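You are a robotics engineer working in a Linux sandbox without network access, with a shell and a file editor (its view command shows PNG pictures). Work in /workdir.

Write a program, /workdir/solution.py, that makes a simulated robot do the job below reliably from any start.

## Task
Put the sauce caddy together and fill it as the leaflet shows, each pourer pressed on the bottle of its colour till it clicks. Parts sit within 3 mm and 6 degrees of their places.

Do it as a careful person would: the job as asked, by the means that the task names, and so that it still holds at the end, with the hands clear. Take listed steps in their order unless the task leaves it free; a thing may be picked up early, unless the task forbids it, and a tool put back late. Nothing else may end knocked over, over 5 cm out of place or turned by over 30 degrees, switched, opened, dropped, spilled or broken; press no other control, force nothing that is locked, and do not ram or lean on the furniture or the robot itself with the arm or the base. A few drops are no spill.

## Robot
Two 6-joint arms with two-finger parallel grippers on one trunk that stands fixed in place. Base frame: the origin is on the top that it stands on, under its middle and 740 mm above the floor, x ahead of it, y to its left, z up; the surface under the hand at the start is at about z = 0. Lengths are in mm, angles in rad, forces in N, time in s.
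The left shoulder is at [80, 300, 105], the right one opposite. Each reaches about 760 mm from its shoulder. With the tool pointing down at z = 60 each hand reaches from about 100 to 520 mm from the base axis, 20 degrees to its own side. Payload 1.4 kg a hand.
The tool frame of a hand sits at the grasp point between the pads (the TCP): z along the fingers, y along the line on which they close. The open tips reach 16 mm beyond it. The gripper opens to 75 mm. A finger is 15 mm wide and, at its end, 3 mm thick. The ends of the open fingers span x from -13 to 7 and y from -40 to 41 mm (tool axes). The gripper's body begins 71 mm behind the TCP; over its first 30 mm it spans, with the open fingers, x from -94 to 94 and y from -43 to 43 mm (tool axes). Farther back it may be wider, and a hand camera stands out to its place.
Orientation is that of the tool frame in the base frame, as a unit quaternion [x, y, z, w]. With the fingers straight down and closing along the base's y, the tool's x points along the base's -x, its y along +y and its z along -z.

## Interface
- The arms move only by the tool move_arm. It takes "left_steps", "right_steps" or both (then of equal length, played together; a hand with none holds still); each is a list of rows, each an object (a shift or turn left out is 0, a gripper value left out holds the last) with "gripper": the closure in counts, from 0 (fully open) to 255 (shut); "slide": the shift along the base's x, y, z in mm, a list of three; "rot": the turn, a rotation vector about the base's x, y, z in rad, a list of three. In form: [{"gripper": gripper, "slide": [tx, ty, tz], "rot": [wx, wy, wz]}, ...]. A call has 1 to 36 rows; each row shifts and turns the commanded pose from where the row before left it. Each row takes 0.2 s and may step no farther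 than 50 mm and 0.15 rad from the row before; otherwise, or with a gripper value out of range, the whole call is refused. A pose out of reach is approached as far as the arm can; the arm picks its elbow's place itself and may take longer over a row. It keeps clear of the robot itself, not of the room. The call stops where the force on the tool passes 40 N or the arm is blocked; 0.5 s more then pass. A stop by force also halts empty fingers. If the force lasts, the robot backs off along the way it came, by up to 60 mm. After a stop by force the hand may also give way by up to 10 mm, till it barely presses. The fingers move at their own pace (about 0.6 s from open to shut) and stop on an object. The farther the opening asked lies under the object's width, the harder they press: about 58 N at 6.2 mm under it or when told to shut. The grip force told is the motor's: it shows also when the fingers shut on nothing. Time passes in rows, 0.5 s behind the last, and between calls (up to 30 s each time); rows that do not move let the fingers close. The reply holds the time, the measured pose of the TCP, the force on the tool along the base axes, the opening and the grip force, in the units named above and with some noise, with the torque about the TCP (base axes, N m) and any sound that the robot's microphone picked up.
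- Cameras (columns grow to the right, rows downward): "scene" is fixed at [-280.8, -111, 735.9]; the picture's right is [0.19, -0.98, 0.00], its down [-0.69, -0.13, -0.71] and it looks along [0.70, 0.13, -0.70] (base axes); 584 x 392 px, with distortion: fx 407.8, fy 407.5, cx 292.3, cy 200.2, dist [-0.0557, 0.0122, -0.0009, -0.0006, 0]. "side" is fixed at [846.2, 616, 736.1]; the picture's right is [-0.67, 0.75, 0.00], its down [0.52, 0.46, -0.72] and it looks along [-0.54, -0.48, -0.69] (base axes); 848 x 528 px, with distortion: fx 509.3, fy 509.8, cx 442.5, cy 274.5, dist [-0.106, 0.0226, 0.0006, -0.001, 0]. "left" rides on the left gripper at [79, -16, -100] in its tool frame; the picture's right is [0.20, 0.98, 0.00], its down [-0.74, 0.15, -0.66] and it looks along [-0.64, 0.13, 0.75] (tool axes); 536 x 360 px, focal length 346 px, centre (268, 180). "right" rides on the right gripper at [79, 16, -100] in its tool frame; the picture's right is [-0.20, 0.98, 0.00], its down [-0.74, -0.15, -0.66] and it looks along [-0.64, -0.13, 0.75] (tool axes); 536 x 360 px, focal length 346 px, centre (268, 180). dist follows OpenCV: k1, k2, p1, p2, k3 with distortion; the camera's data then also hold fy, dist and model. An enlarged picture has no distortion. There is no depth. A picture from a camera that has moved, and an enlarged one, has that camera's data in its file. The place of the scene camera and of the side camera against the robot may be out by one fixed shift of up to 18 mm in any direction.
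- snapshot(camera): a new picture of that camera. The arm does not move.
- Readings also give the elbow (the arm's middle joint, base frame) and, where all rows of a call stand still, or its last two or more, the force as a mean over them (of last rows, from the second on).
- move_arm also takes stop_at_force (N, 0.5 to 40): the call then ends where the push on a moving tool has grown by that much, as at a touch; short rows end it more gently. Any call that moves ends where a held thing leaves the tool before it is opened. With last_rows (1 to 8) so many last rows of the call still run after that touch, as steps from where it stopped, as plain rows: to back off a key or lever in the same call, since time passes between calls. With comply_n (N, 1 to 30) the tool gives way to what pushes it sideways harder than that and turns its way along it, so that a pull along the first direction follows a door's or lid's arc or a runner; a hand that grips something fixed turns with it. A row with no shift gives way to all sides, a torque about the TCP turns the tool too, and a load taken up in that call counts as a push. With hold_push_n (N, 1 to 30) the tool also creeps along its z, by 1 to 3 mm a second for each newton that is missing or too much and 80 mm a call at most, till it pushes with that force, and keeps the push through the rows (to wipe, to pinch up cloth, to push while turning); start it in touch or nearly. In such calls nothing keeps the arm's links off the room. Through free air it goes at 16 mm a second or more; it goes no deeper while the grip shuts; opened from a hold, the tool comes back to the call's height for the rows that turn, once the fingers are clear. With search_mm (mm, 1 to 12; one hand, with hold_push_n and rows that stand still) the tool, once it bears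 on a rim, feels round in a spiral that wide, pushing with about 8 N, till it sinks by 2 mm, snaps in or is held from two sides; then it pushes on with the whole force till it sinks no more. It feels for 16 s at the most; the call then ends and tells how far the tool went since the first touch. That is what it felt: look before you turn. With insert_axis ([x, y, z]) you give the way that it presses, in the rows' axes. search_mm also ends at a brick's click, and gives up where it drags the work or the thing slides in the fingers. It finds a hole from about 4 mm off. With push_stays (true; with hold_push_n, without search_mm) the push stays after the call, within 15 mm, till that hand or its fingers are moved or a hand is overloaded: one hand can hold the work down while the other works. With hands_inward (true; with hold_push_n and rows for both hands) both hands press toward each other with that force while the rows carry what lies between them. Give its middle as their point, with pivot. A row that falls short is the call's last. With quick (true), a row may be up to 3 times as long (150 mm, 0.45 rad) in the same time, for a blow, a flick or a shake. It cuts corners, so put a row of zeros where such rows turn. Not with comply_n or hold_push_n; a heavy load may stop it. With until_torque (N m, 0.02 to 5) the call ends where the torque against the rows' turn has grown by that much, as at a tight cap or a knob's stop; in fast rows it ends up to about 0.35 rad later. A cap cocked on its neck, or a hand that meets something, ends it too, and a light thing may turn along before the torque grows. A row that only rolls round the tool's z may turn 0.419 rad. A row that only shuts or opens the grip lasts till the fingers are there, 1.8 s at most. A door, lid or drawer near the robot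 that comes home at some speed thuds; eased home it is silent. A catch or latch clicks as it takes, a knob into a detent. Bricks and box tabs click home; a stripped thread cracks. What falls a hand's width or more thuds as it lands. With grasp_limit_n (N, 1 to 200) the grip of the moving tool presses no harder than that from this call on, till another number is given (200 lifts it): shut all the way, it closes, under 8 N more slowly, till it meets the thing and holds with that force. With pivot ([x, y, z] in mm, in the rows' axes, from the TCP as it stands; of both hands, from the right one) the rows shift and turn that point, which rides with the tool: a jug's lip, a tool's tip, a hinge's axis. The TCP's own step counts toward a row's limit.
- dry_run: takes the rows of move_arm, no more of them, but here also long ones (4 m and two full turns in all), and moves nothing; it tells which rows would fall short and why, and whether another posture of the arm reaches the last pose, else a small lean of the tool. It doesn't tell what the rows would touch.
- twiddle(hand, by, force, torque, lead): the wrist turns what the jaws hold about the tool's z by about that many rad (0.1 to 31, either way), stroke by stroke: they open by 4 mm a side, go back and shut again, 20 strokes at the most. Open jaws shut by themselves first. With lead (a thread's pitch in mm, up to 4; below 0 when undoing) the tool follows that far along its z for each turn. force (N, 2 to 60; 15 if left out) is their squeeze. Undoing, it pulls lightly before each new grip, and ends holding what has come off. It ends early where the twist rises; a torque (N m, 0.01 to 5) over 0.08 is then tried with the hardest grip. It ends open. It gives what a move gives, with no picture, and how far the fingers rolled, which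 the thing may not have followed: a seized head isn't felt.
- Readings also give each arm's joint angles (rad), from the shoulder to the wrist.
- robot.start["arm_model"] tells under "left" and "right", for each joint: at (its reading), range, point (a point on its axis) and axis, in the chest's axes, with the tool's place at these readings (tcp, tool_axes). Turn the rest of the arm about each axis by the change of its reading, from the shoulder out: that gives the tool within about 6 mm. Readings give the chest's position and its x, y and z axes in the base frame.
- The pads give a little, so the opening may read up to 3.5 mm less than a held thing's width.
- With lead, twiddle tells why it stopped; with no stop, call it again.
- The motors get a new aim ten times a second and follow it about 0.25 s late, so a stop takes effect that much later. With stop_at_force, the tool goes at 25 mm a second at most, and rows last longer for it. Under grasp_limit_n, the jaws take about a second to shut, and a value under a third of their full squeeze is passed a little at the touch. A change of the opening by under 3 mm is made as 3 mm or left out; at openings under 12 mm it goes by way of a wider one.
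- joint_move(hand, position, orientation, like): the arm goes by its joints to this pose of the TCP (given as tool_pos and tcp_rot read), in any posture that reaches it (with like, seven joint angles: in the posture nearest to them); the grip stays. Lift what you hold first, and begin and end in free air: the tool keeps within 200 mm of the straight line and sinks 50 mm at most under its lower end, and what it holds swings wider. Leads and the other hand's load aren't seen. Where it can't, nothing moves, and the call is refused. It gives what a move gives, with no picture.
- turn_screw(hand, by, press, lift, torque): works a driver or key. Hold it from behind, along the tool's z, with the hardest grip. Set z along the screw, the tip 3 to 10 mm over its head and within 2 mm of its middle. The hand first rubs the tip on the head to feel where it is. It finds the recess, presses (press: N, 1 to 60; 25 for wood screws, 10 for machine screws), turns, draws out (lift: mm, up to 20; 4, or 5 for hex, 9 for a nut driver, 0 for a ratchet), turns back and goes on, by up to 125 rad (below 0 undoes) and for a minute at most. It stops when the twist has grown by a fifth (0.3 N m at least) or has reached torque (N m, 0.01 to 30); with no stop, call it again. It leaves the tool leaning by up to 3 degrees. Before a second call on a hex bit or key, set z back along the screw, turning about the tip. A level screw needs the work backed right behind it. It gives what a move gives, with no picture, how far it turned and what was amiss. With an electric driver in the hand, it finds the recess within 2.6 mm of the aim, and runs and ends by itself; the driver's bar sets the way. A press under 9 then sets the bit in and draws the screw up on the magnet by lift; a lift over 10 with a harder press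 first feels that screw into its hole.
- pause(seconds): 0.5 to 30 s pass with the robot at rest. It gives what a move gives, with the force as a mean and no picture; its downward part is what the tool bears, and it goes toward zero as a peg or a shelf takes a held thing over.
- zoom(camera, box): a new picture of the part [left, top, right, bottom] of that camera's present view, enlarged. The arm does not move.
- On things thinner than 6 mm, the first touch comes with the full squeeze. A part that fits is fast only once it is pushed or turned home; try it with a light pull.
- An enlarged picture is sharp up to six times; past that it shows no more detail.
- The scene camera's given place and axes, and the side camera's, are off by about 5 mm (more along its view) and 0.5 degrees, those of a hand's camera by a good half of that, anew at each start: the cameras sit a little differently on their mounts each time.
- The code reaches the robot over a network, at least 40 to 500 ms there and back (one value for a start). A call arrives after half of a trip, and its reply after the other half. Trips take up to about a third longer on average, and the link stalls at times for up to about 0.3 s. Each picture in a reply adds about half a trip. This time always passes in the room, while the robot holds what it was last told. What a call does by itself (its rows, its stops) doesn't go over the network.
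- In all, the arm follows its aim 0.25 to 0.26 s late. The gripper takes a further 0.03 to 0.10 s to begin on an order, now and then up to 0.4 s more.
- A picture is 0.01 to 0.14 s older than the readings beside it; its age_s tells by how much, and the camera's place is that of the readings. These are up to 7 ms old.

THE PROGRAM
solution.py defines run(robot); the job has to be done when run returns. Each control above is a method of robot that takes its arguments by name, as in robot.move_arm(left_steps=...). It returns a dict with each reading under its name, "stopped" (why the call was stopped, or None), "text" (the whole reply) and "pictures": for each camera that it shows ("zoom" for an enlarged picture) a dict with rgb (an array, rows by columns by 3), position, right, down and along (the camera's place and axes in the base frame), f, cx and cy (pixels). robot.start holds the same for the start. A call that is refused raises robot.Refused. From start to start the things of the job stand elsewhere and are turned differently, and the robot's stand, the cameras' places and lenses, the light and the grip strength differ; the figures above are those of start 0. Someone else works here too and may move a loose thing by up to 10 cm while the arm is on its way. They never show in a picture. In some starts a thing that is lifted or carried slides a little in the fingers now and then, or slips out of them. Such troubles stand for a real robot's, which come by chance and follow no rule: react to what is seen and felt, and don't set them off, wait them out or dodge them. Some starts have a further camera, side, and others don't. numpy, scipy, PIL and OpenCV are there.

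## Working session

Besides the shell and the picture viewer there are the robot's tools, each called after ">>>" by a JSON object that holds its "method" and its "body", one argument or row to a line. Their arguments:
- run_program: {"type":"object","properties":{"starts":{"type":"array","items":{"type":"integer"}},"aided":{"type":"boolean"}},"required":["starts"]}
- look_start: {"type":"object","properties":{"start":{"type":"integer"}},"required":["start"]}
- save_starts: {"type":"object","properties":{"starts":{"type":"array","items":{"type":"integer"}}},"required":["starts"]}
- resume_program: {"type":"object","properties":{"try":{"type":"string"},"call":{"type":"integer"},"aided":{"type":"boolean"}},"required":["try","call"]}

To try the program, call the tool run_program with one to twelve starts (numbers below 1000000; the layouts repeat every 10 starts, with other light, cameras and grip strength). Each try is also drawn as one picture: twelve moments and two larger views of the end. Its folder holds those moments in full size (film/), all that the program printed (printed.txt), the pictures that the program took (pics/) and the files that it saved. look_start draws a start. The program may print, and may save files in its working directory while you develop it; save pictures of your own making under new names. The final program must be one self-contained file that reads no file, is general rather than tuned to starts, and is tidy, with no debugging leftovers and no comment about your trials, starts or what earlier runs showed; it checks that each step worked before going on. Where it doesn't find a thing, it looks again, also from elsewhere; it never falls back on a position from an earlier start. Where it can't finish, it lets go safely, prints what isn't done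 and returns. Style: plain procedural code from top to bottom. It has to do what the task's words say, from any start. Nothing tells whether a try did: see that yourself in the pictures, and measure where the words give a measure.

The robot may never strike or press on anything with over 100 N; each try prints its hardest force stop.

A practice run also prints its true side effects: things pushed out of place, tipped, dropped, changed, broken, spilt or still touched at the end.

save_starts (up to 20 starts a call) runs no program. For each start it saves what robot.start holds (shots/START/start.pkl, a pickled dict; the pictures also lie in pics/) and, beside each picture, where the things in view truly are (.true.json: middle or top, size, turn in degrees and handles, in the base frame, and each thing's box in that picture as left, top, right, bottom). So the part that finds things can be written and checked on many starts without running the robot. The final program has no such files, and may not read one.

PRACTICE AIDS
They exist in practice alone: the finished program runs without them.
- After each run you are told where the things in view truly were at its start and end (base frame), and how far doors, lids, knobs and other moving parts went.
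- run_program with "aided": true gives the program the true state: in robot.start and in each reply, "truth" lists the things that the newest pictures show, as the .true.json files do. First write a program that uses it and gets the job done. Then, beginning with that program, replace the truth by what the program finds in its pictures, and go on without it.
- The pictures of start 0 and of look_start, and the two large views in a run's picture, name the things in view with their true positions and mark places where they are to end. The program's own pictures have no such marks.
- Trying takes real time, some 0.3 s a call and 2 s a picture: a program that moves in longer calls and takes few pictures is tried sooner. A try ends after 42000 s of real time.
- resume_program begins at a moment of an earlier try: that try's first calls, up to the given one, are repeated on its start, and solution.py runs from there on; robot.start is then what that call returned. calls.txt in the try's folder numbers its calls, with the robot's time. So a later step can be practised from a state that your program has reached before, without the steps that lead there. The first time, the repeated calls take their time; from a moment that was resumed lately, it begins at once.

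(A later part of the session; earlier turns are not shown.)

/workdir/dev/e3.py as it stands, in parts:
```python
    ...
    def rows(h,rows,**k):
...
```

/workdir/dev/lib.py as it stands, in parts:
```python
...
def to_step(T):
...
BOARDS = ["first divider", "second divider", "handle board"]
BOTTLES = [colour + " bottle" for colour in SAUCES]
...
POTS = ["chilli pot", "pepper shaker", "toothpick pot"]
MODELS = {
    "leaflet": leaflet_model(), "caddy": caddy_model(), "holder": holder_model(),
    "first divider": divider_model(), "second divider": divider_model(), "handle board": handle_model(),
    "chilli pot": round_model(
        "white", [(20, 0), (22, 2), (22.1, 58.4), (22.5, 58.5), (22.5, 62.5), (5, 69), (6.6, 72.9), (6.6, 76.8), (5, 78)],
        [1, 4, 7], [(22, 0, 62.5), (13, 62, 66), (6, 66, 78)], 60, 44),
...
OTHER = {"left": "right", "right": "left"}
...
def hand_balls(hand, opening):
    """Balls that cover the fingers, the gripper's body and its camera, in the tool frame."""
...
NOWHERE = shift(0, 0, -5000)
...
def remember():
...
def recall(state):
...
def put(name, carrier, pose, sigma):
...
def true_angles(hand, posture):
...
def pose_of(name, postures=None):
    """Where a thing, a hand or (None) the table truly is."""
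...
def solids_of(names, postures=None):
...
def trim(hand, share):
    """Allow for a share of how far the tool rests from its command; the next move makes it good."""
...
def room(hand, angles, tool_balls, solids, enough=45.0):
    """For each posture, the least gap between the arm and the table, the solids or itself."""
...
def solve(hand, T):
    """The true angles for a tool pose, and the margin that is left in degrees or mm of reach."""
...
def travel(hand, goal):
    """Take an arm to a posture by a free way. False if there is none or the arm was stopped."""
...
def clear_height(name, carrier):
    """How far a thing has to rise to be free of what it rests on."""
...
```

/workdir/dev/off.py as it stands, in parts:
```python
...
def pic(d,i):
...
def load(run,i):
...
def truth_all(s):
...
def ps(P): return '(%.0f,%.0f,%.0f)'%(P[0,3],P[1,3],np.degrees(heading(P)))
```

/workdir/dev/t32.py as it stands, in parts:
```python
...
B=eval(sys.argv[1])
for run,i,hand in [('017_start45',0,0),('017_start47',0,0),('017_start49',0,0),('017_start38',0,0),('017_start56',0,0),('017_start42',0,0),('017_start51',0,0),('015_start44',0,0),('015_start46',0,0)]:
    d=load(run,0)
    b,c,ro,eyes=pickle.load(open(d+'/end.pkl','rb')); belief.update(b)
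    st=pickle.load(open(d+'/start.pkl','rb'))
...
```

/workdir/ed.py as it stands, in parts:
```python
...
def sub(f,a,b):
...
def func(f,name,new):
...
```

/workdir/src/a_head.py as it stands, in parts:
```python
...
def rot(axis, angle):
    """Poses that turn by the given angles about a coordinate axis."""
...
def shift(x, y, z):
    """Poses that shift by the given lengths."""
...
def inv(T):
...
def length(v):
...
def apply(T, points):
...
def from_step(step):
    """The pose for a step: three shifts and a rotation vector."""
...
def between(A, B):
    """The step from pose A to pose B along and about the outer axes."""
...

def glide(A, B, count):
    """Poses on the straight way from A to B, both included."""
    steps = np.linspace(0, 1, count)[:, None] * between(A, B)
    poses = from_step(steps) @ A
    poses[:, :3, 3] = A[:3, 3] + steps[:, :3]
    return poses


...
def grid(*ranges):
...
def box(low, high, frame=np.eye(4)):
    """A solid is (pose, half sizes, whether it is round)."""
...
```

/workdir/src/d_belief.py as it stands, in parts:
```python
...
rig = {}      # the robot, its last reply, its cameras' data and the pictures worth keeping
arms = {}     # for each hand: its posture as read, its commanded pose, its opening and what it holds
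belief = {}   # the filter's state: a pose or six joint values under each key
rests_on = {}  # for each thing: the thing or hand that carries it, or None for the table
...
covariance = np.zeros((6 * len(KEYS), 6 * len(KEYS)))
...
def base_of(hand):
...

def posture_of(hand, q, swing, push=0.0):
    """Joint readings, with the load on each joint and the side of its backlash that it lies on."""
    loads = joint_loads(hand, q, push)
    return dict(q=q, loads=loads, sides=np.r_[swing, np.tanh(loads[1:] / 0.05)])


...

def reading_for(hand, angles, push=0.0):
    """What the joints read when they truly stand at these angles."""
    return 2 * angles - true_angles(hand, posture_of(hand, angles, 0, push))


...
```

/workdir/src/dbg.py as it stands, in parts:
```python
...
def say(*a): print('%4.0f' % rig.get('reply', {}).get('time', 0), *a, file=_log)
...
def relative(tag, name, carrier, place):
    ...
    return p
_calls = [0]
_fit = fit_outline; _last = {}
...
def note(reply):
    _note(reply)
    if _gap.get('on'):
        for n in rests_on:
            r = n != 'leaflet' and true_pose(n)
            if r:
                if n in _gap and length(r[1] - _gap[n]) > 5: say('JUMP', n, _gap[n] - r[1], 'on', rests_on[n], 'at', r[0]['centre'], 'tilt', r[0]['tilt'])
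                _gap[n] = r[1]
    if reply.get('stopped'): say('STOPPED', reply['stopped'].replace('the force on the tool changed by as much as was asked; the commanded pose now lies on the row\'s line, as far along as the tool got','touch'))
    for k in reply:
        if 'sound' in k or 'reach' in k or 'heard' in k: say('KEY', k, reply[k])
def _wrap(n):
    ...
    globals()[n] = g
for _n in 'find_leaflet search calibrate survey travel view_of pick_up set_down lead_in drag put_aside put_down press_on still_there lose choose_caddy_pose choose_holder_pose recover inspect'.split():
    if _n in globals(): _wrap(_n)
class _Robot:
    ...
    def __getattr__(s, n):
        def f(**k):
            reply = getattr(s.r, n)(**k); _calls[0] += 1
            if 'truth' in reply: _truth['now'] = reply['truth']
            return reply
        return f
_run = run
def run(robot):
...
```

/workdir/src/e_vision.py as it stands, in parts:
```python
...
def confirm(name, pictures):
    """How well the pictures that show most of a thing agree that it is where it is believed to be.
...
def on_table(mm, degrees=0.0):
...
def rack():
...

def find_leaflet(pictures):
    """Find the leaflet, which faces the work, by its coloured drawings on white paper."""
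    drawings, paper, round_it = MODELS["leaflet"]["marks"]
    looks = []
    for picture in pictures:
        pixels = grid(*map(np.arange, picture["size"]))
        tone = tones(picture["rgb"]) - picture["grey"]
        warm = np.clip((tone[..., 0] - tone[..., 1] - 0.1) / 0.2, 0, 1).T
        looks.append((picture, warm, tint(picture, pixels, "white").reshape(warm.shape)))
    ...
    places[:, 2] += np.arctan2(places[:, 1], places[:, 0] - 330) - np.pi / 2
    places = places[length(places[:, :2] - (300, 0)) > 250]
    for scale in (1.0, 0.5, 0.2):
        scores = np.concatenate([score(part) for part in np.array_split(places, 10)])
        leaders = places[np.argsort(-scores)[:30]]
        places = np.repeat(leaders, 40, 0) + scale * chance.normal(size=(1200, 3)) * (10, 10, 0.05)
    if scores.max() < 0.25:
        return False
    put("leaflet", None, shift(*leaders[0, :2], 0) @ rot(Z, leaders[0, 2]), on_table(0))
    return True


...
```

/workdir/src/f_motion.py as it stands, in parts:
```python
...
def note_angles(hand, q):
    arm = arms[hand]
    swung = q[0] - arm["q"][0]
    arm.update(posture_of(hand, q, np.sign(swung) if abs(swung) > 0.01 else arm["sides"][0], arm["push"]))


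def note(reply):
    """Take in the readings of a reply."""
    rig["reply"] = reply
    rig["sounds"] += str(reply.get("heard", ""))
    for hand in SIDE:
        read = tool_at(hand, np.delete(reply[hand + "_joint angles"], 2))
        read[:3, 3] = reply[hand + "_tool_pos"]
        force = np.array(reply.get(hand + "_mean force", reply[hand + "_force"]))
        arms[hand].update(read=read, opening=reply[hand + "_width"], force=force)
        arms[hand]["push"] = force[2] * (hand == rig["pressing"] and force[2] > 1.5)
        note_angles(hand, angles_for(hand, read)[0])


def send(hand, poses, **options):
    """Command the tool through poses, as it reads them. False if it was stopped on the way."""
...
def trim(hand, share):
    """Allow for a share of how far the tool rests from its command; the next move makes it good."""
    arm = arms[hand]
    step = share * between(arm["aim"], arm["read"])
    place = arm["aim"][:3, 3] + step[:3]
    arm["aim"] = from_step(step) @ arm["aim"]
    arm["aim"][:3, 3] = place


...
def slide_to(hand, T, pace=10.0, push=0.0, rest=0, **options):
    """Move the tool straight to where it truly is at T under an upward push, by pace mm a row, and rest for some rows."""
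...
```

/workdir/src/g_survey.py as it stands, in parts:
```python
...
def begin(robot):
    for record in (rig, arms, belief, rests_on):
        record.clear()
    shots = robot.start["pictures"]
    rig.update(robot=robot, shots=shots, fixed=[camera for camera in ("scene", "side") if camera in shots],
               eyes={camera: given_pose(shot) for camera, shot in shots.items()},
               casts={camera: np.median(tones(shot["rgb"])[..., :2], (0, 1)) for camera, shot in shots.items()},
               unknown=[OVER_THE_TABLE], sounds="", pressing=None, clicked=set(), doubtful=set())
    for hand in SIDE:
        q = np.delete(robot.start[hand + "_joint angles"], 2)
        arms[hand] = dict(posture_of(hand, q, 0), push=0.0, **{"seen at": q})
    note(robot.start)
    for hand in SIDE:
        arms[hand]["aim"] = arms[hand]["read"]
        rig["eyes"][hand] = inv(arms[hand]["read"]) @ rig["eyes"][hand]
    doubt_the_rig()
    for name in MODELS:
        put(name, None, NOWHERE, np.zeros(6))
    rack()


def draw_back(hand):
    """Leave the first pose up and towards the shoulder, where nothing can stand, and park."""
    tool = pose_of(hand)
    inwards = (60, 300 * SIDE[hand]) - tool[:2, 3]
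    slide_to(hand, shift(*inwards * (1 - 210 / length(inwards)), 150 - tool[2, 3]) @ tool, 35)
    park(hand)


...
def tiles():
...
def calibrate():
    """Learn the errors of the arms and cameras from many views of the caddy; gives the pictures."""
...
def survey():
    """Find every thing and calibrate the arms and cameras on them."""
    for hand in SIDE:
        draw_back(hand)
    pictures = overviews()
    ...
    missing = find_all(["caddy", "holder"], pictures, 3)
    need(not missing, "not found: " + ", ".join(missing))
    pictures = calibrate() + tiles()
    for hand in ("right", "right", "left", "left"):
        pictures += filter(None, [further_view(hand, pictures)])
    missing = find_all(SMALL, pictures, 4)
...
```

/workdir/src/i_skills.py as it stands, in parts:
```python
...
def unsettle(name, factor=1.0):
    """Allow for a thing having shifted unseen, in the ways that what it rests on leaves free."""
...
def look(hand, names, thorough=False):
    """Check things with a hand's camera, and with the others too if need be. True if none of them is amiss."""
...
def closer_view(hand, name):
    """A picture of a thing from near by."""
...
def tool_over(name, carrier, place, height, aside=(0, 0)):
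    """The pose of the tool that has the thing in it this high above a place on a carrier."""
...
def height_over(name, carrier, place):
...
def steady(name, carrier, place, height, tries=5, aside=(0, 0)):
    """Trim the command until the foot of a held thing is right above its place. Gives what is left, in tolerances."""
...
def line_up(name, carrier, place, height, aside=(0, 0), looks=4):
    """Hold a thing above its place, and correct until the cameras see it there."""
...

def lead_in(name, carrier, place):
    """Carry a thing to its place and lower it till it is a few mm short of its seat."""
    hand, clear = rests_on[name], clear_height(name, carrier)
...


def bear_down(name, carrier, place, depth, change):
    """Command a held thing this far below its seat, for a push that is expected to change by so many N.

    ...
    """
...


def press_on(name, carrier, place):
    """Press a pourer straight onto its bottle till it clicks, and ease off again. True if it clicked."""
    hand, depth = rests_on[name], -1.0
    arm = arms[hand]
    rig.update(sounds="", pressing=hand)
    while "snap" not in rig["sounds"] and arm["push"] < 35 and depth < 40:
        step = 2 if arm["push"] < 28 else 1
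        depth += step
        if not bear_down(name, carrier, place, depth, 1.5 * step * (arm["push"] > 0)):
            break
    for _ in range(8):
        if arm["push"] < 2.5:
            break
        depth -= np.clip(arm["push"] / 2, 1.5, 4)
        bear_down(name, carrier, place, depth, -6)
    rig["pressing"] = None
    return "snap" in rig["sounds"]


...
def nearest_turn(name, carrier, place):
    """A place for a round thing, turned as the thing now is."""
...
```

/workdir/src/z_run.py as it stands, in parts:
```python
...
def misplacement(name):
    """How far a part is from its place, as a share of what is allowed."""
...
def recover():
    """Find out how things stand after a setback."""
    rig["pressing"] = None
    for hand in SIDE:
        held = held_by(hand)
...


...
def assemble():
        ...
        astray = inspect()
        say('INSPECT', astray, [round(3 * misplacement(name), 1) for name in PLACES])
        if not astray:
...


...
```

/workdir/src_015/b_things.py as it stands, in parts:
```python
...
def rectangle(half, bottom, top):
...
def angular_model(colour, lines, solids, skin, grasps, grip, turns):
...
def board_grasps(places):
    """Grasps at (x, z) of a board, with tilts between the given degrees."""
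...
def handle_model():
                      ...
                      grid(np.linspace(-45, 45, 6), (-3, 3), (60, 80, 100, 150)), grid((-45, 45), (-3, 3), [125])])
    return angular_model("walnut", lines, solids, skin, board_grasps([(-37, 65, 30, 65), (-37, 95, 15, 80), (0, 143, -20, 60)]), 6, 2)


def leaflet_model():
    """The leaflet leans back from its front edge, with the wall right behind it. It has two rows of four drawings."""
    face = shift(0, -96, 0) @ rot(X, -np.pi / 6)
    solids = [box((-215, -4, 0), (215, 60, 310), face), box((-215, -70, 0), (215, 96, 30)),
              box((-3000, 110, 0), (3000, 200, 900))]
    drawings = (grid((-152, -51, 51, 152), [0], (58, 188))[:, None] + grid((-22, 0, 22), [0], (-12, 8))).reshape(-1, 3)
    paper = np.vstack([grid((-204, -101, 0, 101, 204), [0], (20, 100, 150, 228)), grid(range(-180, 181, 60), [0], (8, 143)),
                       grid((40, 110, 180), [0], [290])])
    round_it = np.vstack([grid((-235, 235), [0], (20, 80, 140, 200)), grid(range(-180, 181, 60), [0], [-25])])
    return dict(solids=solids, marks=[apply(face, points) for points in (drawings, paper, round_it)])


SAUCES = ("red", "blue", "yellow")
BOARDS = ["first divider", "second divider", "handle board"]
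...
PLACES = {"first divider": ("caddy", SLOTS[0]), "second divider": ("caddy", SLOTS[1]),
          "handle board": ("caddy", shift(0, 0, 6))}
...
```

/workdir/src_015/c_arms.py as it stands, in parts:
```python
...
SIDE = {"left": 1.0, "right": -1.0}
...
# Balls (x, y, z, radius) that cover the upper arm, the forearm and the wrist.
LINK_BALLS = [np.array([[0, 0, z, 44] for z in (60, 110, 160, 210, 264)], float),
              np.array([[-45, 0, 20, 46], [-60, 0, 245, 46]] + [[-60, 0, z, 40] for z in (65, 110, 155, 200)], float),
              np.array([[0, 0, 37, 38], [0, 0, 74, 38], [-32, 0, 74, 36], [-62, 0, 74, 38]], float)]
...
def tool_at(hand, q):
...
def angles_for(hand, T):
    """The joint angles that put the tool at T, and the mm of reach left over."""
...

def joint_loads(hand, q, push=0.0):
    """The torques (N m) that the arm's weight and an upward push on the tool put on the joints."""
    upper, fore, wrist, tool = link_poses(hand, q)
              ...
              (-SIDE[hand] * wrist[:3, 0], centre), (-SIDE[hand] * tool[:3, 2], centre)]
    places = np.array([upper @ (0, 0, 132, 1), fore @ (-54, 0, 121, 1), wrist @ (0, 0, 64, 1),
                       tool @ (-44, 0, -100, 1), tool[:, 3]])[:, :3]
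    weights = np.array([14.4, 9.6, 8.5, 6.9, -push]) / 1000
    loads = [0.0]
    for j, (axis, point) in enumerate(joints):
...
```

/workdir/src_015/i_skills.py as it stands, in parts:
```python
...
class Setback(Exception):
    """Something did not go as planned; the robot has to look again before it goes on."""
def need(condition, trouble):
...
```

```bash
cd /workdir && cat > e_tmp.py <<'E'
from ed import *
sub('c_arms.py','''LINK_BALLS = [np.array([[0, 0, z, 44] for z in (60, 110, 160, 210, 264)], float),
              np.array([[-45, 0, 20, 46], [-60, 0, 245, 46]] +''','''LINK_BALLS = [np.array([[0, 0, z, 44] for z in (60, 110, 160, 210)] + [[0, 0, 264, 60]], float),
              np.array([[-68, 0, 22, 56], [-60, 0, 245, 46]] +''')
sub('c_arms.py','''def joint_loads(hand, q, push=0.0):
    """The torques (N m) that the arm's weight and an upward push on the tool put on the joints."""''','''def joint_loads(hand, q):
    """The torques (N m) that the arm's weight puts on its joints."""''')
sub('c_arms.py','''    places = np.array([upper @ (0, 0, 132, 1), fore @ (-54, 0, 121, 1), wrist @ (0, 0, 64, 1),
                       tool @ (-44, 0, -100, 1), tool[:, 3]])[:, :3]
    weights = np.array([14.4, 9.6, 8.5, 6.9, -push]) / 1000
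''','''    places = np.array([upper @ (0, 0, 132, 1), fore @ (-54, 0, 121, 1), wrist @ (0, 0, 64, 1), tool @ (-44, 0, -100, 1)])[:, :3]
    weights = np.array([14.4, 9.6, 8.5, 6.9]) / 1000
''')
sub('d_belief.py','def posture_of(hand, q, swing, push=0.0):','def posture_of(hand, q, swing):')
sub('d_belief.py','joint_loads(hand, q, push)','joint_loads(hand, q)')
sub('d_belief.py','def reading_for(hand, angles, push=0.0):','def reading_for(hand, angles):')
sub('d_belief.py','posture_of(hand, angles, 0, push)','posture_of(hand, angles, 0)')
sub('f_motion.py',''', arm["push"]))''','))')
sub('f_motion.py','''        arms[hand]["push"] = force[2] * (hand == rig["pressing"] and force[2] > 1.5)
''','')
func('f_motion.py','slide_to','''def slide_to(hand, T, pace=10.0, rest=0, **options):
    """Move the tool straight to where it truly is at T, by pace mm a row, and rest for some rows."""
    arm = arms[hand]
    goal = tool_at(hand, reading_for(hand, angles_for(hand, inv(base_of(hand)) @ T)[0]))
    step = between(arm["aim"], goal)
    count = int(max(length(step[:3]), 250 * length(step[3:])) / pace) + 1
    return send(hand, [*glide(arm["aim"], goal, count + 1)[1:]] + rest * [goal], **options)
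''')
sub('g_survey.py','sounds="", pressing=None, ','sounds="", ')
sub('g_survey.py','push=0.0, **{','**{')
sub('z_run.py','''    rig["pressing"] = None
''','')
sub('b_things.py','[(-37, 65, 30, 65), (-37, 95, 15, 80), (0, 143, -20, 60)]','HANDLE_GRASPS')
sub('b_things.py','''    return angular_model("walnut", lines, solids, skin, board_grasps(HANDLE_GRASPS), 6, 2)''','''    grasps = board_grasps([(-37, 65, 55, 65), (-37, 80, 40, 70), (-37, 95, 15, 80), (0, 143, -20, 60)])
    return angular_model("walnut", lines, solids, skin, grasps, 6, 2)''')
func('b_things.py','leaflet_model','''def leaflet_model():
    """The leaflet leans back from its front edge, with the wall right behind it. It has two rows of four drawings."""
    face = shift(0, -96, 0) @ rot(X, -np.pi / 6)
    solids = [box((-210, 0, 0), (210, 60, 306), face), box((-210, -70, 0), (210, 96, 30)),
              box((-3000, 105, 0), (3000, 200, 900))]
    corners = apply(face, np.array([(x, 0, z) for x, z in rectangle(210, 0, 306)], float))
    drawings = (grid((-152, -51, 51, 152), [0], (58, 188))[:, None] + grid((-22, 0, 22), [0], (-12, 8))).reshape(-1, 3)
    paper = np.vstack([grid((-204, -101, 0, 101, 204), [0], (20, 100, 150, 228)), grid(range(-180, 181, 60), [0], (8, 143)),
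                       grid((40, 110, 180), [0], [290])])
    round_it = np.vstack([grid((-235, 235), [0], (20, 80, 140, 200)), grid(range(-180, 181, 60), [0], [-25])])
    marks = [apply(face, points) for points in (drawings, paper, round_it)]
    return dict(angular_model("white", list(zip(corners, np.roll(corners, 1, 0))), solids, marks[1], [], 0, 1), marks=marks)
''')
# press: keep the reading's place and attitude, then retrace
func('i_skills.py','bear_down','')
func('i_skills.py','press_on','''def press_on(name, carrier, place):
    """Press a pourer straight onto its bottle till it clicks, and ease off the way it came. True if it clicked."""
    hand = rests_on[name]
    arm = arms[hand]
    start, aims = arm["read"], [arm["aim"]]
    rig["sounds"] = ""
    while "snap" not in rig["sounds"] and arm["force"][2] < 35 and len(aims) < 30:
        stray = between(arm["read"], start) * (0.5, 0.5, 0, 0.6, 0.6, 0.6)
        aims.append(stepped(arm["aim"], stray - (0, 0, 2 if arm["force"][2] < 28 else 1, 0, 0, 0)))
        moved = send(hand, 3 * aims[-1:])
        relative('press %d' % len(aims), name, carrier, place)
        if not moved:
            return "snap" in rig["sounds"]
    send(hand, aims[-2::-1] + 2 * aims[:1])
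    relative('eased', name, carrier, place)
    return "snap" in rig["sounds"]
''')
sub('a_head.py','''def glide(A, B, count):
    """Poses on the straight way from A to B, both included."""
    steps = np.linspace(0, 1, count)[:, None] * between(A, B)
    poses = from_step(steps) @ A
    poses[:, :3, 3] = A[:3, 3] + steps[:, :3]
    return poses
''','''def stepped(T, step):
    """A pose after a step along and about the outer axes."""
    moved = from_step(step) @ T
    moved[..., :3, 3] = T[..., :3, 3] + step[..., :3]
    return moved


def glide(A, B, count):
    """Poses on the straight way from A to B, both included."""
    return stepped(A, np.linspace(0, 1, count)[:, None] * between(A, B))
''')
sub('f_motion.py','''    step = share * between(arm["aim"], arm["read"])
    place = arm["aim"][:3, 3] + step[:3]
    arm["aim"] = from_step(step) @ arm["aim"]
    arm["aim"][:3, 3] = place
''','''    arm["aim"] = stepped(arm["aim"], share * between(arm["aim"], arm["read"]))
''')
sub('dbg.py',"if 'sound' in k or 'reach' in k or 'heard' in k:","if not any(w in k for w in ('left_', 'right_', 'time', 'text', 'pictures', 'stopped', 'truth', 'joints allow', 'chest', 'arm_model')):")
sub('dbg.py','''            if 'truth' in reply: _truth['now'] = reply['truth']
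''','''            if 'truth' in reply: _truth['now'] = reply['truth']
            if n == 'move_arm':
                pickle.dump((_calls[0], [f.name for f in traceback.extract_stack()[-6:-1]], k, {a: b for a, b in reply.items() if a not in ('pictures', 'text')}), _trace); _trace.flush()
''')
sub('dbg.py','_calls = [0]','''_calls = [0]; _trace = open('trace.pkl', 'wb')
def restore(robot, run, i):
    d = '/workdir/runs/' + run
    class R: start = pickle.load(open(d + '/start.pkl', 'rb'))
    begin(R); rig.update(robot=robot, unknown=[]); p = pickle.load(open(d + '/p%03d.pkl' % i, 'rb'))
    b, c, ro = p['state']; belief.update(b); covariance[:] = c; rests_on.update(ro); rig['clicked'] = p['clicked']
    for h in SIDE: arms[h].update(p['arms'][h])
    pickle.dump(R.start, open('start.pkl', 'wb')); _truth['now'] = p['truth']; _gap['on'] = True''')
sub('dbg.py',"if n in _gap and length(r[1] - _gap[n]) > 5:","if n in _gap and length(r[1] - _gap[n]) > 5 and not any(f.name == 'drag' for f in traceback.extract_stack()):")
sub('z_run.py',"[round(3 * misplacement(name), 1) for name in PLACES]","np.array([3 * misplacement(name) for name in PLACES])")
E
python3 e_tmp.py && cat > src/extra_peck.py <<'E'


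def run(robot):
    run_id, i, name = open('/workdir/exp.txt').read().split(',')[:3]
    restore(robot, run_id, int(i)); hand = rests_on[name]; arm = arms[hand]
    carrier, place = PLACES[name]; place = nearest_turn(name, carrier, place)
    bias = np.array(eval(open('/workdir/exp.txt').read().split(',', 3)[3]))
    for method in ('push', 'wiggle', 'builtin'):
        for r, a in ((1.5, 0), (1.5, 2.1), (1.5, 4.2), (2.5, 1), (2.5, 3.1), (2.5, 5.2)):
            aside = -bias + r * np.array([np.cos(a), np.sin(a)])
            slide_to(hand, tool_over(name, carrier, place, 17), 4)
            unsettle(carrier); look(hand, [carrier], True)
            slide_to(hand, tool_over(name, carrier, place, 15, aside), 4); steady(name, carrier, place, 15, 4, aside)
            say('----', method, r, a); relative('lined', name, carrier, place)
            slide_to(hand, tool_over(name, carrier, place, 4, aside), 5, stop_at_force=7)
            relative('lowered', name, carrier, place)
            if height_over(name, carrier, place) < 7: continue
            if method == 'push':
                start = arm['read']
                for k in range(6):
                    stray = between(arm["read"], start) * (0.5, 0.5, 0, 0.6, 0.6, 0.6)
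                    send(hand, 3 * [stepped(arm["aim"], stray - (0, 0, 1.5, 0, 0, 0))]); relative(' push', name, carrier, place)
                    if arm['force'][2] > 11 or height_over(name, carrier, place) < 5: break
            elif method == 'wiggle':
                for k in range(3):
                    t = np.arange(1, 13); rad = (1.5 + 0.75 * k) * np.minimum(1, np.minimum(t, 12 - t) / 2)
                    send(hand, list(shift(rad * np.cos(t * .7), rad * np.sin(t * .7), -np.minimum(t, 2.5)) @ arm['aim']) + 2 * [shift(0, 0, -2.5) @ arm['aim']]); relative(' wiggle', name, carrier, place)
                    if arm['force'][2] > 9 or height_over(name, carrier, place) < 5: break
            else:
                reply = robot.move_arm(**{hand + '_steps': [{}] * 10}, hold_push_n=6, search_mm=4, insert_axis=[0, 0, -1]); note(reply); arm['aim'] = arm['read']
                relative(' builtin', name, carrier, place)
            if 'snap' in rig['sounds']: return
E
./build.sh dbg extra_peck.py && python3 - <<'E'
import pickle
for r,i in (('017_start56',169),):
    p=pickle.load(open('/workdir/runs/%s/p%03d.pkl'%(r,i),'rb')); print(p['call'],p['camera'])
E
echo "017_start56,169,red pourer,(2.0,0.3)" > exp.txt; grep -n -A3 -B3 '517.* zoom' runs/017_start56/calls.txt | head -20
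```

```text
419 side
415-415 516.5 s move_arm
416-416 517.3 s move_arm
417-417 517.4 s snapshot
418:418 517.5 s zoom
419:419 517.7 s zoom
420-420 518.8 s move_arm
421-421 519.6 s move_arm
422-422 520.4 s move_arm
```

>>> {"method": "resume_program", "body": {
  "try": "017_start56",
  "call": 419,
  "aided": true
}}

```text
start 56: the program ran to its end; ended at 748 s after 192 calls; force stops 0; side effects: sc soy pourer is still touched; picture: runs/019_start56/film.png
truly, at the start (base frame, mm): caddy middle [455.0, 135.0, 23.0], turned 41.0 degrees; divider middle [491.0, 481.0, 25.0], turned -146.0 degrees; divider middle [525.0, 431.0, 25.0], turned -146.0 degrees; handle board middle [558.0, 381.0, 80.0], turned -146.0 degrees; soy bottle middle [146.0, 165.0, 52.0], turned -23.0 degrees; vinegar bottle middle [348.0, -230.0, 52.0], turned 59.0 degrees; oil bottle middle [172.0, -4.0, 52.0], turned 85.0 degrees; chilli pot middle [211.0, 58.0, 39.0], turned 53.0 degrees; pepper shaker middle [380.0, 323.0, 39.0], turned 126.0 degrees; toothpick pot middle [455.0, -185.0, 35.0], turned 93.0 degrees; red pourer middle [66.0, 147.0, 15.0], turned -40.0 degrees; blue pourer middle [345.0, 28.0, 15.0], turned -77.0 degrees; yellow pourer middle [420.0, -123.0, 15.0], turned 139.0 degrees; divider holder middle [525.0, 431.0, 9.0], turned -146.0 degrees; leaflet middle [689.0, -2.0, 133.0], turned -143.0 degrees
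truly, at the end (base frame, mm): caddy middle [368.0, 169.0, 23.0], turned 95.0 degrees; divider middle [370.0, 139.0, 26.0], turned -175.0 degrees; divider middle [365.0, 198.0, 26.0], turned -175.0 degrees; handle board middle [368.0, 169.0, 81.0], turned 95.0 degrees; soy bottle middle [340.0, 103.0, 58.0], turned -46.0 degrees; vinegar bottle middle [339.0, 167.0, 58.0], turned 104.0 degrees; oil bottle middle [334.0, 224.0, 58.0], turned 151.0 degrees; chilli pot middle [211.0, 58.0, 39.0], turned 53.0 degrees; pepper shaker middle [380.0, 323.0, 39.0], turned 126.0 degrees; toothpick pot middle [455.0, -185.0, 35.0], turned 93.0 degrees; red pourer middle [340.0, 104.0, 118.0], turned -8.0 degrees; blue pourer middle [345.0, 28.0, 15.0], turned -77.0 degrees; yellow pourer middle [420.0, -123.0, 15.0], turned 139.0 degrees; leaflet middle [689.0, -2.0, 133.0], turned -143.0 degrees; divider holder middle [526.0, 428.0, 9.0], turned -146.0 degrees
```

```bash
cd /workdir && grep -vE '  obs |truth|offset' runs/019_start56/dbg.txt | sed 's/red pourer //; s/  */ /g; s/ lean [0-9.]*//' | cut -c1-150 | grep -v STOPPED | head -120
```

```text
 523 ---- push 1.5 0
 523 lined bel [-0.8 -0.3 14.9] true [ 1. -0.1 13.5] tilt 1 0 F [-1.1 0.7 -1.3] bot [ 0.1 -0.1 -0.2]
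 524 lowered bel [-0.4 0.5 11.3] true [ 2. 0.9 10.5] tilt 1 0 F [-1.3 1.9 -0.2] bot [ 1.1 -0.1 -0.2]
 526 push bel [-0.1 -0.1 10.5] true [ 2. -0.1 9.5] tilt 1 0 F [-2. 1.6 0.5] bot [ 1.1 -0.1 -0.2]
 527 push bel [-0.3 0.6 10.2] true [ 2. 0.9 10.5] tilt 1 0 F [ 0. -2.2 7.1] bot [ 1.1 -0.1 0.8]
 528 push bel [-0.3 0.5 9.9] true [ 1. 0.9 10.5] tilt 1 0 F [-0.4 -2.3 9. ] bot [ 0.1 -0.1 0.8]
 529 push bel [0.5 1. 8.7] true [2. 0.9 9.5] tilt 5 0 F [-1. -0.7 7.1] bot [ 0.1 -0.1 0.8]
 530 push bel [0.5 1.2 8.3] true [2. 1.9 9.5] tilt 6 0 F [-1. -2. 9.8] bot [ 0.1 -0.1 0.8]
 532 push bel [0.4 1.2 7.5] true [2. 1.9 8.5] tilt 7 0 F [-2.6 -0.2 9.6] bot [ 0.1 -0.1 0.8]
 538 ---- push 1.5 2.1
 538 lined bel [-2.7 0. 15.5] true [ 0. 1.9 14.5] tilt 8 0 F [-1.4 2.6 1. ] bot [ 0.8 0.1 -0.3]
 539 lowered bel [-1.5 0.2 6.1] true [1. 0.9 5.5] tilt 8 0 F [ 0.4 0. -0.9] bot [ 0.8 0.1 -0.3]
 544 ---- push 1.5 4.2
 544 lined bel [-2.5 -1.7 15.1] true [-1. -1.1 13.5] tilt 8 0 F [-0.2 0.2 -0.3] bot [ 0.7 0.2 -0.3]
 545 lowered bel [-0.6 -1. 14.8] true [ 2. -0.1 13.5] tilt 7 0 F [-1.3 0.7 0. ] bot [ 0.7 0.2 -0.3]
 547 push bel [-1.8 -1.3 14.1] true [ 1. -0.1 13.5] tilt 7 0 F [0.1 0. 0.4] bot [ 0.7 0.2 -0.3]
 548 push bel [-1.1 -1.3 12.4] true [ 1. -0.1 11.5] tilt 8 0 F [-0.2 0.3 0.8] bot [ 0.7 0.2 -0.3]
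 549 push bel [-1. -0.9 11.7] true [ 1. -0.1 10.5] tilt 7 0 F [ 0.1 -0.1 1.4] bot [ 0.7 0.2 -0.3]
 550 push bel [-0.9 -0.3 9.6] true [1. 0.9 8.5] tilt 7 0 F [ 0.1 -0.3 0.9] bot [ 0.7 0.2 -0.3]
 551 push bel [-1.1 -0.4 6.9] true [ 1. -0.1 5.5] tilt 8 1 F [ 1.2 -1.4 1.1] bot [ 0.7 0.2 -0.3]
 553 push bel [-1.3 -1.4 5.6] true [ 1. -0.1 4.5] tilt 8 0 F [-0.3 1. 0.3] bot [ 0.7 0.2 -0.3]
 556 ---- push 2.5 1
 556 lined bel [-0.5 1.7 14.4] true [ 1.1 1.9 13.5] tilt 8 0 F [ 0.4 -0.6 0.4] bot [ 0.7 -0. -0.3]
 557 lowered bel [0.5 1.3 9.3] true [2.1 1.9 8.5] tilt 8 0 F [-1.2 0.9 -2. ] bot [ 0.7 -0. -0.3]
 558 push bel [-0.3 1.3 8.1] true [2.1 1.9 7.5] tilt 9 0 F [ 0. -0.1 0.4] bot [ 0.7 -0. -0.3]
 560 push bel [-0.6 1. 6.4] true [2.1 1.9 5.5] tilt 9 0 F [ 0.3 -0.8 1.1] bot [ 0.7 -0. -0.3]
 561 push bel [0.4 1.5 4.9] true [2.1 1.9 4.5] tilt 9 1 F [-0.8 0.1 0.5] bot [ 0.7 -0. -0.3]
 565 ---- push 2.5 3.1
 565 lined bel [-4.4 -0.1 14.2] true [-1.9 0.9 13.5] tilt 9 0 F [ 2. -1.5 1.4] bot [ 0.8 0.1 -0.3]
 566 lowered bel [ 0.3 2. 14. ] true [ 3.1 2.9 13.5] tilt 7 0 F [-2.1 2.1 -1.2] bot [ 0.8 0.1 -0.3]
 567 push bel [ 0. 2.3 12.7] true [ 3.1 3.9 11.5] tilt 7 0 F [ 0.5 -0.7 0.4] bot [ 0.8 0.1 -0.3]
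 568 push bel [ 0.2 1.9 11.4] true [ 3.1 2.9 10.5] tilt 7 0 F [-0.1 -0. 0.8] bot [ 0.8 0.1 -0.3]
 570 push bel [0.5 2.1 9.8] true [3.1 2.9 9.5] tilt 7 0 F [ 0.6 -1.3 3.4] bot [ 0.8 0.1 -0.3]
 571 push bel [0.3 2.1 9.5] true [ 3.1 2.9 10.5] tilt 7 0 F [ 0.6 -1.6 5.1] bot [0.8 0.1 0.7]
 572 push bel [0.8 2.4 9.5] true [ 3.1 2.9 10.5] tilt 6 0 F [ 0.3 -2.2 7.9] bot [0.8 0.1 0.7]
 573 push bel [1. 2.5 9. ] true [3.1 2.9 9.5] tilt 7 0 F [-0.8 -2.3 9.9] bot [0.8 0.1 0.7]
 579 ---- push 2.5 5.2
 579 lined bel [-0.1 -2.8 14.4] true [ 3.1 -1.1 13.5] tilt 9 0 F [ 0.8 -0.2 0.4] bot [ 1.3 0.4 -0.4]
 580 lowered bel [-1.3 -1.3 5.3] true [2.1 0.9 4.5] tilt 9 0 F [ 1.5 -2.7 0.9] bot [ 1.3 0.4 -0.4]
 584 ---- wiggle 1.5 0
 584 lined bel [-0.5 -0.2 15.1] true [ 2.1 0.9 14.5] tilt 9 0 F [-0.1 0.3 -1.4] bot [ 1. 0.2 -0.4]
 585 lowered bel [-0.8 -0.1 4.9] true [2.1 0.9 3.5] tilt 9 0 F [-0.1 -2.1 2.1] bot [ 1. 0.2 -0.4]
 591 ---- wiggle 1.5 2.1
 591 lined bel [-2.7 0.1 15.2] true [ 1.1 1.9 13.5] tilt 9 0 F [ 0.4 -1.2 -0.5] bot [ 1. 0.2 -0.4]
 592 lowered bel [-1.8 -0.6 6. ] true [1.1 0.9 5.5] tilt 9 0 F [-0.2 1.4 -0.4] bot [ 1. 0.2 -0.4]
 595 ---- wiggle 1.5 4.2
 595 lined bel [-2.6 -1.5 15.4] true [ 0.1 -0. 14.5] tilt 10 0 F [ 1.2 -0.5 -0.3] bot [ 0.7 -0.1 -0.4]
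 596 lowered bel [-1.5 -0.9 5.6] true [ 1.1 -0. 4.5] tilt 9 1 F [ 0.2 -0.2 0.4] bot [ 0.7 -0.1 -0.4]
 600 ---- wiggle 2.5 1
 600 lined bel [-0.6 1.8 15.2] true [ 1.2 1.9 14.5] tilt 10 0 F [ 0.9 0.4 -1.4] bot [ 1. 0.1 -0.4]
 601 lowered bel [0.6 1.3 8.5] true [3.2 1.9 7.5] tilt 9 0 F [-1.9 0.4 -1.8] bot [ 1. 0.1 -0.4]
 605 wiggle bel [1.5 2. 8.1] true [3.2 1.9 7.5] tilt 9 0 F [-2.4 0.7 3.6] bot [-0. 0.1 -0.4]
 608 wiggle bel [1.4 2.5 7.2] true [3.2 1.9 7.5] tilt 9 1 F [-2.1 -0.5 6.6] bot [-0. -0.9 -0.4]
 612 wiggle bel [1.8 2.3 4.4] true [3.2 1.9 4.5] tilt 12 1 F [-0.5 -0.3 6.2] bot [-1. -0.9 -0.4]
 618 ---- wiggle 2.5 3.1
 618 lined bel [-4.4 -0.2 15.1] true [-1.8 0.9 13.5] tilt 13 0 F [ 1.7 -1.9 1.3] bot [ 0.8 0.2 -0.4]
 619 lowered bel [-1. 2.2 14. ] true [ 1.2 2.9 13.5] tilt 12 0 F [ 0.5 -0.6 -0.2] bot [ 0.8 0.2 -0.4]
 622 wiggle bel [-1.6 1.3 11.6] true [ 1.2 2.9 10.5] tilt 12 0 F [ 0.1 0.6 -0.8] bot [ 0.8 0.2 -0.4]
 626 wiggle bel [-0.7 1. 9.6] true [2.2 2.9 9.5] tilt 12 0 F [-0.8 1.3 -0.7] bot [ 0.8 0.2 -0.4]
 629 wiggle bel [-1.8 1.1 6.6] true [2.2 1.9 5.5] tilt 12 1 F [-0.9 1.2 -1. ] bot [ 1.8 -0.8 -0.4]
 635 ---- wiggle 2.5 5.2
 635 lined bel [-0.3 -1.8 15.2] true [ 2.2 -1.1 14.5] tilt 13 0 F [-1.1 -0.1 -0.5] bot [ 0.6 0.3 -0.4]
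 636 lowered bel [-0.2 -0.2 5.8] true [2.2 0.9 5.5] tilt 12 0 F [ 2.3 -1.5 4.1] bot [ 0.6 0.3 -0.4]
 642 ---- builtin 1.5 0
 642 lined bel [-0.2 -0.4 15.7] true [ 3.2 0.9 14.5] tilt 13 0 F [-0.6 1.7 0. ] bot [ 1. 0.1 -0.4]
 643 lowered bel [-0.5 -0.5 6. ] true [3.2 1.9 5.5] tilt 13 0 F [1. 1.4 1. ] bot [ 1. 0.1 -0.4]
 647 ---- builtin 1.5 2.1
 647 lined bel [-3. 0.9 15.6] true [ 0.2 2.9 14.5] tilt 13 0 F [ 1.9 -0.9 0.7] bot [ 1. -0.1 -0.4]
 648 lowered bel [-1.5 0. 5.6] true [2.2 0.9 4.5] tilt 13 1 F [ 1. -1.5 3.2] bot [ 1. -0.1 -0.4]
 654 ---- builtin 1.5 4.2
 654 lined bel [-2.3 -2. 15.2] true [ 0.2 -1.1 14.5] tilt 13 0 F [ 1.9 -1.3 0.1] bot [ 0.8 -0.1 -0.4]
 655 lowered bel [-0.8 0.1 15.3] true [ 1.2 0.9 14.5] tilt 12 0 F [-2.3 3.1 -1.6] bot [ 0.8 -0.1 -0.4]
 672 KEY the left tool went since the first touch [-0.4, 0.1, -0.5]
 672 builtin bel [-1.6 -0.4 12.7] true [ 0.2 -0.1 13.5] tilt 10 1 F [-0.4 0.1 7.2] bot [-0.2 -1.1 -0.4]
 678 ---- builtin 2.5 1
 678 lined bel [-1.3 1.3 14.1] true [ 1.2 1.9 13.5] tilt 13 1 F [-0.9 1. 1.5] bot [ 0.5 -0.8 -0.4]
 680 lowered bel [ 1.1 1.5 15.1] true [ 4.2 3.9 14.5] tilt 12 0 F [-3. 1.7 -1.7] bot [ 0.5 0.2 -0.4]
 697 KEY the left tool went since the first touch [-2.8, -2.0, -3.9]
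 697 builtin bel [-3.7 -2.3 3. ] true [1.2 1.9 3.5] tilt 9 0 F [-0.3 -0.3 6.9] bot [ 0.5 1.2 -0.4]
 698 JUMP red bottle [-7. -2. 0.] on caddy at [340.0, 104.0, 58.0] tilt 2
 700 JUMP red bottle [4.1 3. 2. ] on caddy at [338.0, 104.0, 60.0] tilt 11
 704 ---- builtin 2.5 3.1
 704 lined bel [-10.4 -0.8 10.7] true [-6.7 0.9 8.5] tilt 11 11 F [-1.9 2.7 -0.9] bot [ 1.4 -0.8 -2.4]
 705 lowered bel [-8.2 0.2 8.8] true [-5.7 1.9 6.5] tilt 11 10 F [-1. 0.7 -1.1] bot [ 0.4 -0.8 -2.4]
 722 KEY the left tool went since the first touch [-0.1, 0.0, -0.5]
 722 builtin bel [-9. -1. 6.2] true [-3.7 1.9 5.5] tilt 12 8 F [ 0.7 -0.3 7.1] bot [ 0.4 -0.8 -2.4]
 729 ---- builtin 2.5 5.2
 729 lined bel [-4.8 -3. 12. ] true [-2.6 -2.2 9.5] tilt 15 8 F [-0.6 2.2 -1.1] bot [-1.5 -0.5 -2.3]
 730 lowered bel [-2. -1.4 7.9] true [-1.6 -0.2 6.5] tilt 14 6 F [ 0.3 1.7 -1.1] bot [-3.5 -1.5 -1.3]
 748 KEY the left tool went since the first touch [0.6, 1.7, -1.5]
 748 builtin bel [-2.8 -1.4 4.4] true [0.4 0.8 5.5] tilt 11 3 F [0.8 0.7 7.2] bot [-2.5 -1.5 -0.3]
 748 SCORE fir 0.8 sec 0.6 han 0.0 red 6.0/3 blu 0.7 yel 1.3 red 7.6/11 blu 169.4 yel 371.8 chi 199.3 pep 152.5 too 420.1
 748 cpu 5
 748 stand [ 1.4 -1.3 -3.9 -0.4 -0.7 -1.8]
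 748 scene [ 4. 11.9 -1.7 0. -0. -0.2]
 748 side [-4.7 14.4 -5.2 -0.3 0.2 -0.3]
```

```bash
cd /workdir && cat > e_tmp.py <<'E'
from ed import *
func('i_skills.py','lead_in','''def feel_down(name, carrier, place, heights, aside, limit):
    """Lower a held thing step by step, keeping it over its place. False once the push on it has grown by the limit."""
    hand, pushes = rests_on[name], []
    for height in heights:
        trim(hand, np.array([0.5, 0.5, 0, 0.5, 0.5, 0.5]))
        moved = slide_to(hand, tool_over(name, carrier, place, height, aside), rest=2)
        pushes.append(arms[hand]["force"][2])
        relative(' feel', name, carrier, place)
        if not moved or pushes[-1] > max(0, pushes[0]) + limit:
            return False
    return True


def lead_in(name, carrier, place):
    """Carry a thing to its place and lower it till it is a few mm short of its seat.

    Where it comes to bear on a rim, it is lifted and tried again a little to the side.
    """
    hand, clear, snug = rests_on[name], clear_height(name, carrier), name in BOARDS or carrier in BOTTLES
    outwards = pose_of("caddy")[:2, 1] * (0 if carrier is None or name in BOARDS else -8 if name in POTS else 8)
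    need(travel(hand, solve(hand, tool_over(name, carrier, place, clear + 14, outwards))[0]), f"no way for the {name}")
    for attempt in range(12):
        play = (0.6 if name in BOARDS else 0.85) * np.sqrt(max(attempt - 1, 0))
        aside = play * np.array([np.cos(2.4 * attempt), np.sin(2.4 * attempt)])
        line_up(name, carrier, place, clear + 6, aside, 3 if snug else 1)
        relative('lined', name, carrier, place)
        if feel_down(name, carrier, place, clear + np.arange(4, -6.5, -1.3) if snug else [], aside, 3.5 + 0.2 * attempt):
            slide_to(hand, tool_over(name, carrier, place, 4, aside), 5, stop_at_force=7)
        relative('lowered', name, carrier, place)
        need(arms[hand]["opening"] > 3, f"the {name} slipped out")
        if height_over(name, carrier, place) < 7:
            return
        slide_to(hand, tool_over(name, carrier, place, clear + 8, aside), 5)
        if attempt % 3 == 0:
            closer_view(OTHER[hand], name)
    raise Setback(f"the {name} does not go in")
''')
sub('i_skills.py','''    rig["sounds"] = ""
''','')
sub('i_skills.py','''    lead_in(name, carrier, place)
''','''    rig["sounds"] = ""
    lead_in(name, carrier, place)
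''')
sub('e_vision.py','''    put("leaflet", None, shift(*leaders[0, :2], 0) @ rot(Z, leaders[0, 2]), on_table(0))
    return True
''','''    place_leaflet(shift(*leaders[0, :2], 0) @ rot(Z, leaders[0, 2]), pictures)
    return True
''')
sub('e_vision.py','def find_leaflet(pictures):','''def place_leaflet(guess, pictures):
    """Fit the leaflet's outline from a guess, and learn nothing else from it."""
    before = remember()
    put("leaflet", None, guess, on_table(15, 2))
    confirm("leaflet", pictures)
    pose = pose_of("leaflet")
    recall(before)
    put("leaflet", None, pose, on_table(0))


def find_leaflet(pictures):''')
sub('g_survey.py','''    pictures = calibrate() + tiles()
''','''    pictures = calibrate() + tiles()
    place_leaflet(pose_of("leaflet"), pictures)
''')
E
python3 e_tmp.py && ./build.sh dbg && cd dev && cat > t35.py <<'E'
from off import *
import time
for d in sorted(glob.glob('/workdir/runs/01[57]_start*')):
    run=d.split('/')[-1]; s=int(run[9:]); load(run,0); n=len(rig['fixed']); P=[pic(d,i) for i in range(n)]
    for k in MODELS: put(k,None,NOWHERE,np.zeros(6))
    rack()
    T=truth_all(s)['leaflet']; TP=shift(*T['centre'][:2],0)@rot(Z,np.radians(T['yaw']))
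    err=lambda:(to_step(inv(TP)@pose_of('leaflet'))*[1,1,1,1,1,57.3])[[0,1,5]].round(1)
    pl=lib.place_leaflet; lib.place_leaflet=lambda g,p:put('leaflet',None,g,on_table(0))
    lib.find_leaflet(P); e0=err(); lib.place_leaflet=pl; G=pose_of('leaflet'); t=time.time(); pl(G,P); e1=err()
    if os.path.exists(d+'/survey.pkl') if (os:=__import__('os')) else 0:
        b,c,ro,a=pickle.load(open(d+'/survey.pkl','rb')); G=pose_of('leaflet'); belief.update(b); covariance[:]=c; rests_on.update(ro)
        Q=[p for p in (pic(d,i) for i in range(8,50)) if p['camera'] not in SIDE]; pl(G,Q)
        print(run,n,e0,e1,err(),'caddy shift',(pose_of('caddy')[:2,3]-truth_all(s)['caddy']['centre'][:2]).round(),'%.1f s'%(time.time()-t))
    else: print(run,n,e0,e1)
d=load('017_start45',41)
b,c,ro,eyes=pickle.load(open(d+'/end.pkl','rb')); belief.update(b); place_leaflet(pose_of('leaflet'),[pic(d,i) for i in range(28,40)]); print(ps(pose_of('leaflet')))
q=np.array([1.246, -0.476,1.484, 1.265, 1.778, 0.431]); arms['right'].update(posture_of('right',q,0))
print(room('right',true_angles('right',arms['right'])[None],hand_balls('right',75),solids_of(['leaflet']),300))
E
python3 t35.py
```

```text
015_start38 2 [-12.8  -2.5   0. ] [-10.5 -11.9  -0. ] [-4.6 -2.9  0.7] caddy shift [-6.  8.] 0.3 s
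015_start40 2 [ 3.4 11.7  1.2] [ 2.6 16.6 -0.1] [-0.9  5.  -0. ] caddy shift [1. 2.] 0.4 s
015_start42 2 [20.8 25.1 -0.1] [ 1.9 14.1 -1.2] [ 4.5  2.3 -0.4] caddy shift [-6. -1.] 0.4 s
015_start43 2 [ 1.9 -3.2 -1.1] [ 1.   0.2 -0.1] [-7.3  2.2 -0.1] caddy shift [3. 3.] 0.5 s
015_start44 2 [ 6.1  4.8 -0.4] [1.4 0.4 0. ] [-13.9   2.8   0.6] caddy shift [9. 2.] 0.3 s
015_start46 2 [-5.2  9.5 -0.4] [-5.6 10.7  0.4] [ 1.7 -1.1  0.3] caddy shift [-8.  2.] 0.7 s
015_start51 2 [-3.4 17.3  1.1] [-3.  14.   0.4] [-1.3  8.7  0.6] caddy shift [ 0. -4.] 0.4 s
017_start38 2 [-15.4  -1.8   1.2] [-11.  -11.9   0. ] [-8.8 -3.8  0.7] caddy shift [-4. 12.] 0.3 s
017_start42 2 [18.8 20.8 -1.5] [ 1.9 12.7 -1.3] [ 3.5  1.6 -0.4] caddy shift [-5.  1.] 0.4 s
017_start45 2 [33.3 12.  -0.5] [12.3  0.1 -0.7]
017_start47 2 [18.7 17.7  1.2] [11.3 15.5 -0.4] [-2.2  4.4  0.6] caddy shift [2. 2.] 0.4 s
017_start49 2 [ 5.5  5.  -0.5] [ 7.1  5.2 -0.3] [ 2.   5.7 -0.1] caddy shift [-3.  2.] 0.4 s
017_start51 2 [-2.9 17.1  0.4] [-2.7 14.   0.4] [-1.2  6.2  0.6] caddy shift [-0. -1.] 0.4 s
017_start56 2 [53.5 37.7  1.3] [51.  20.8 -0.8] [65.1  7.1 -0. ] caddy shift [-5. -4.] 1.1 s
(558,-297,-172)
[13.13]
```

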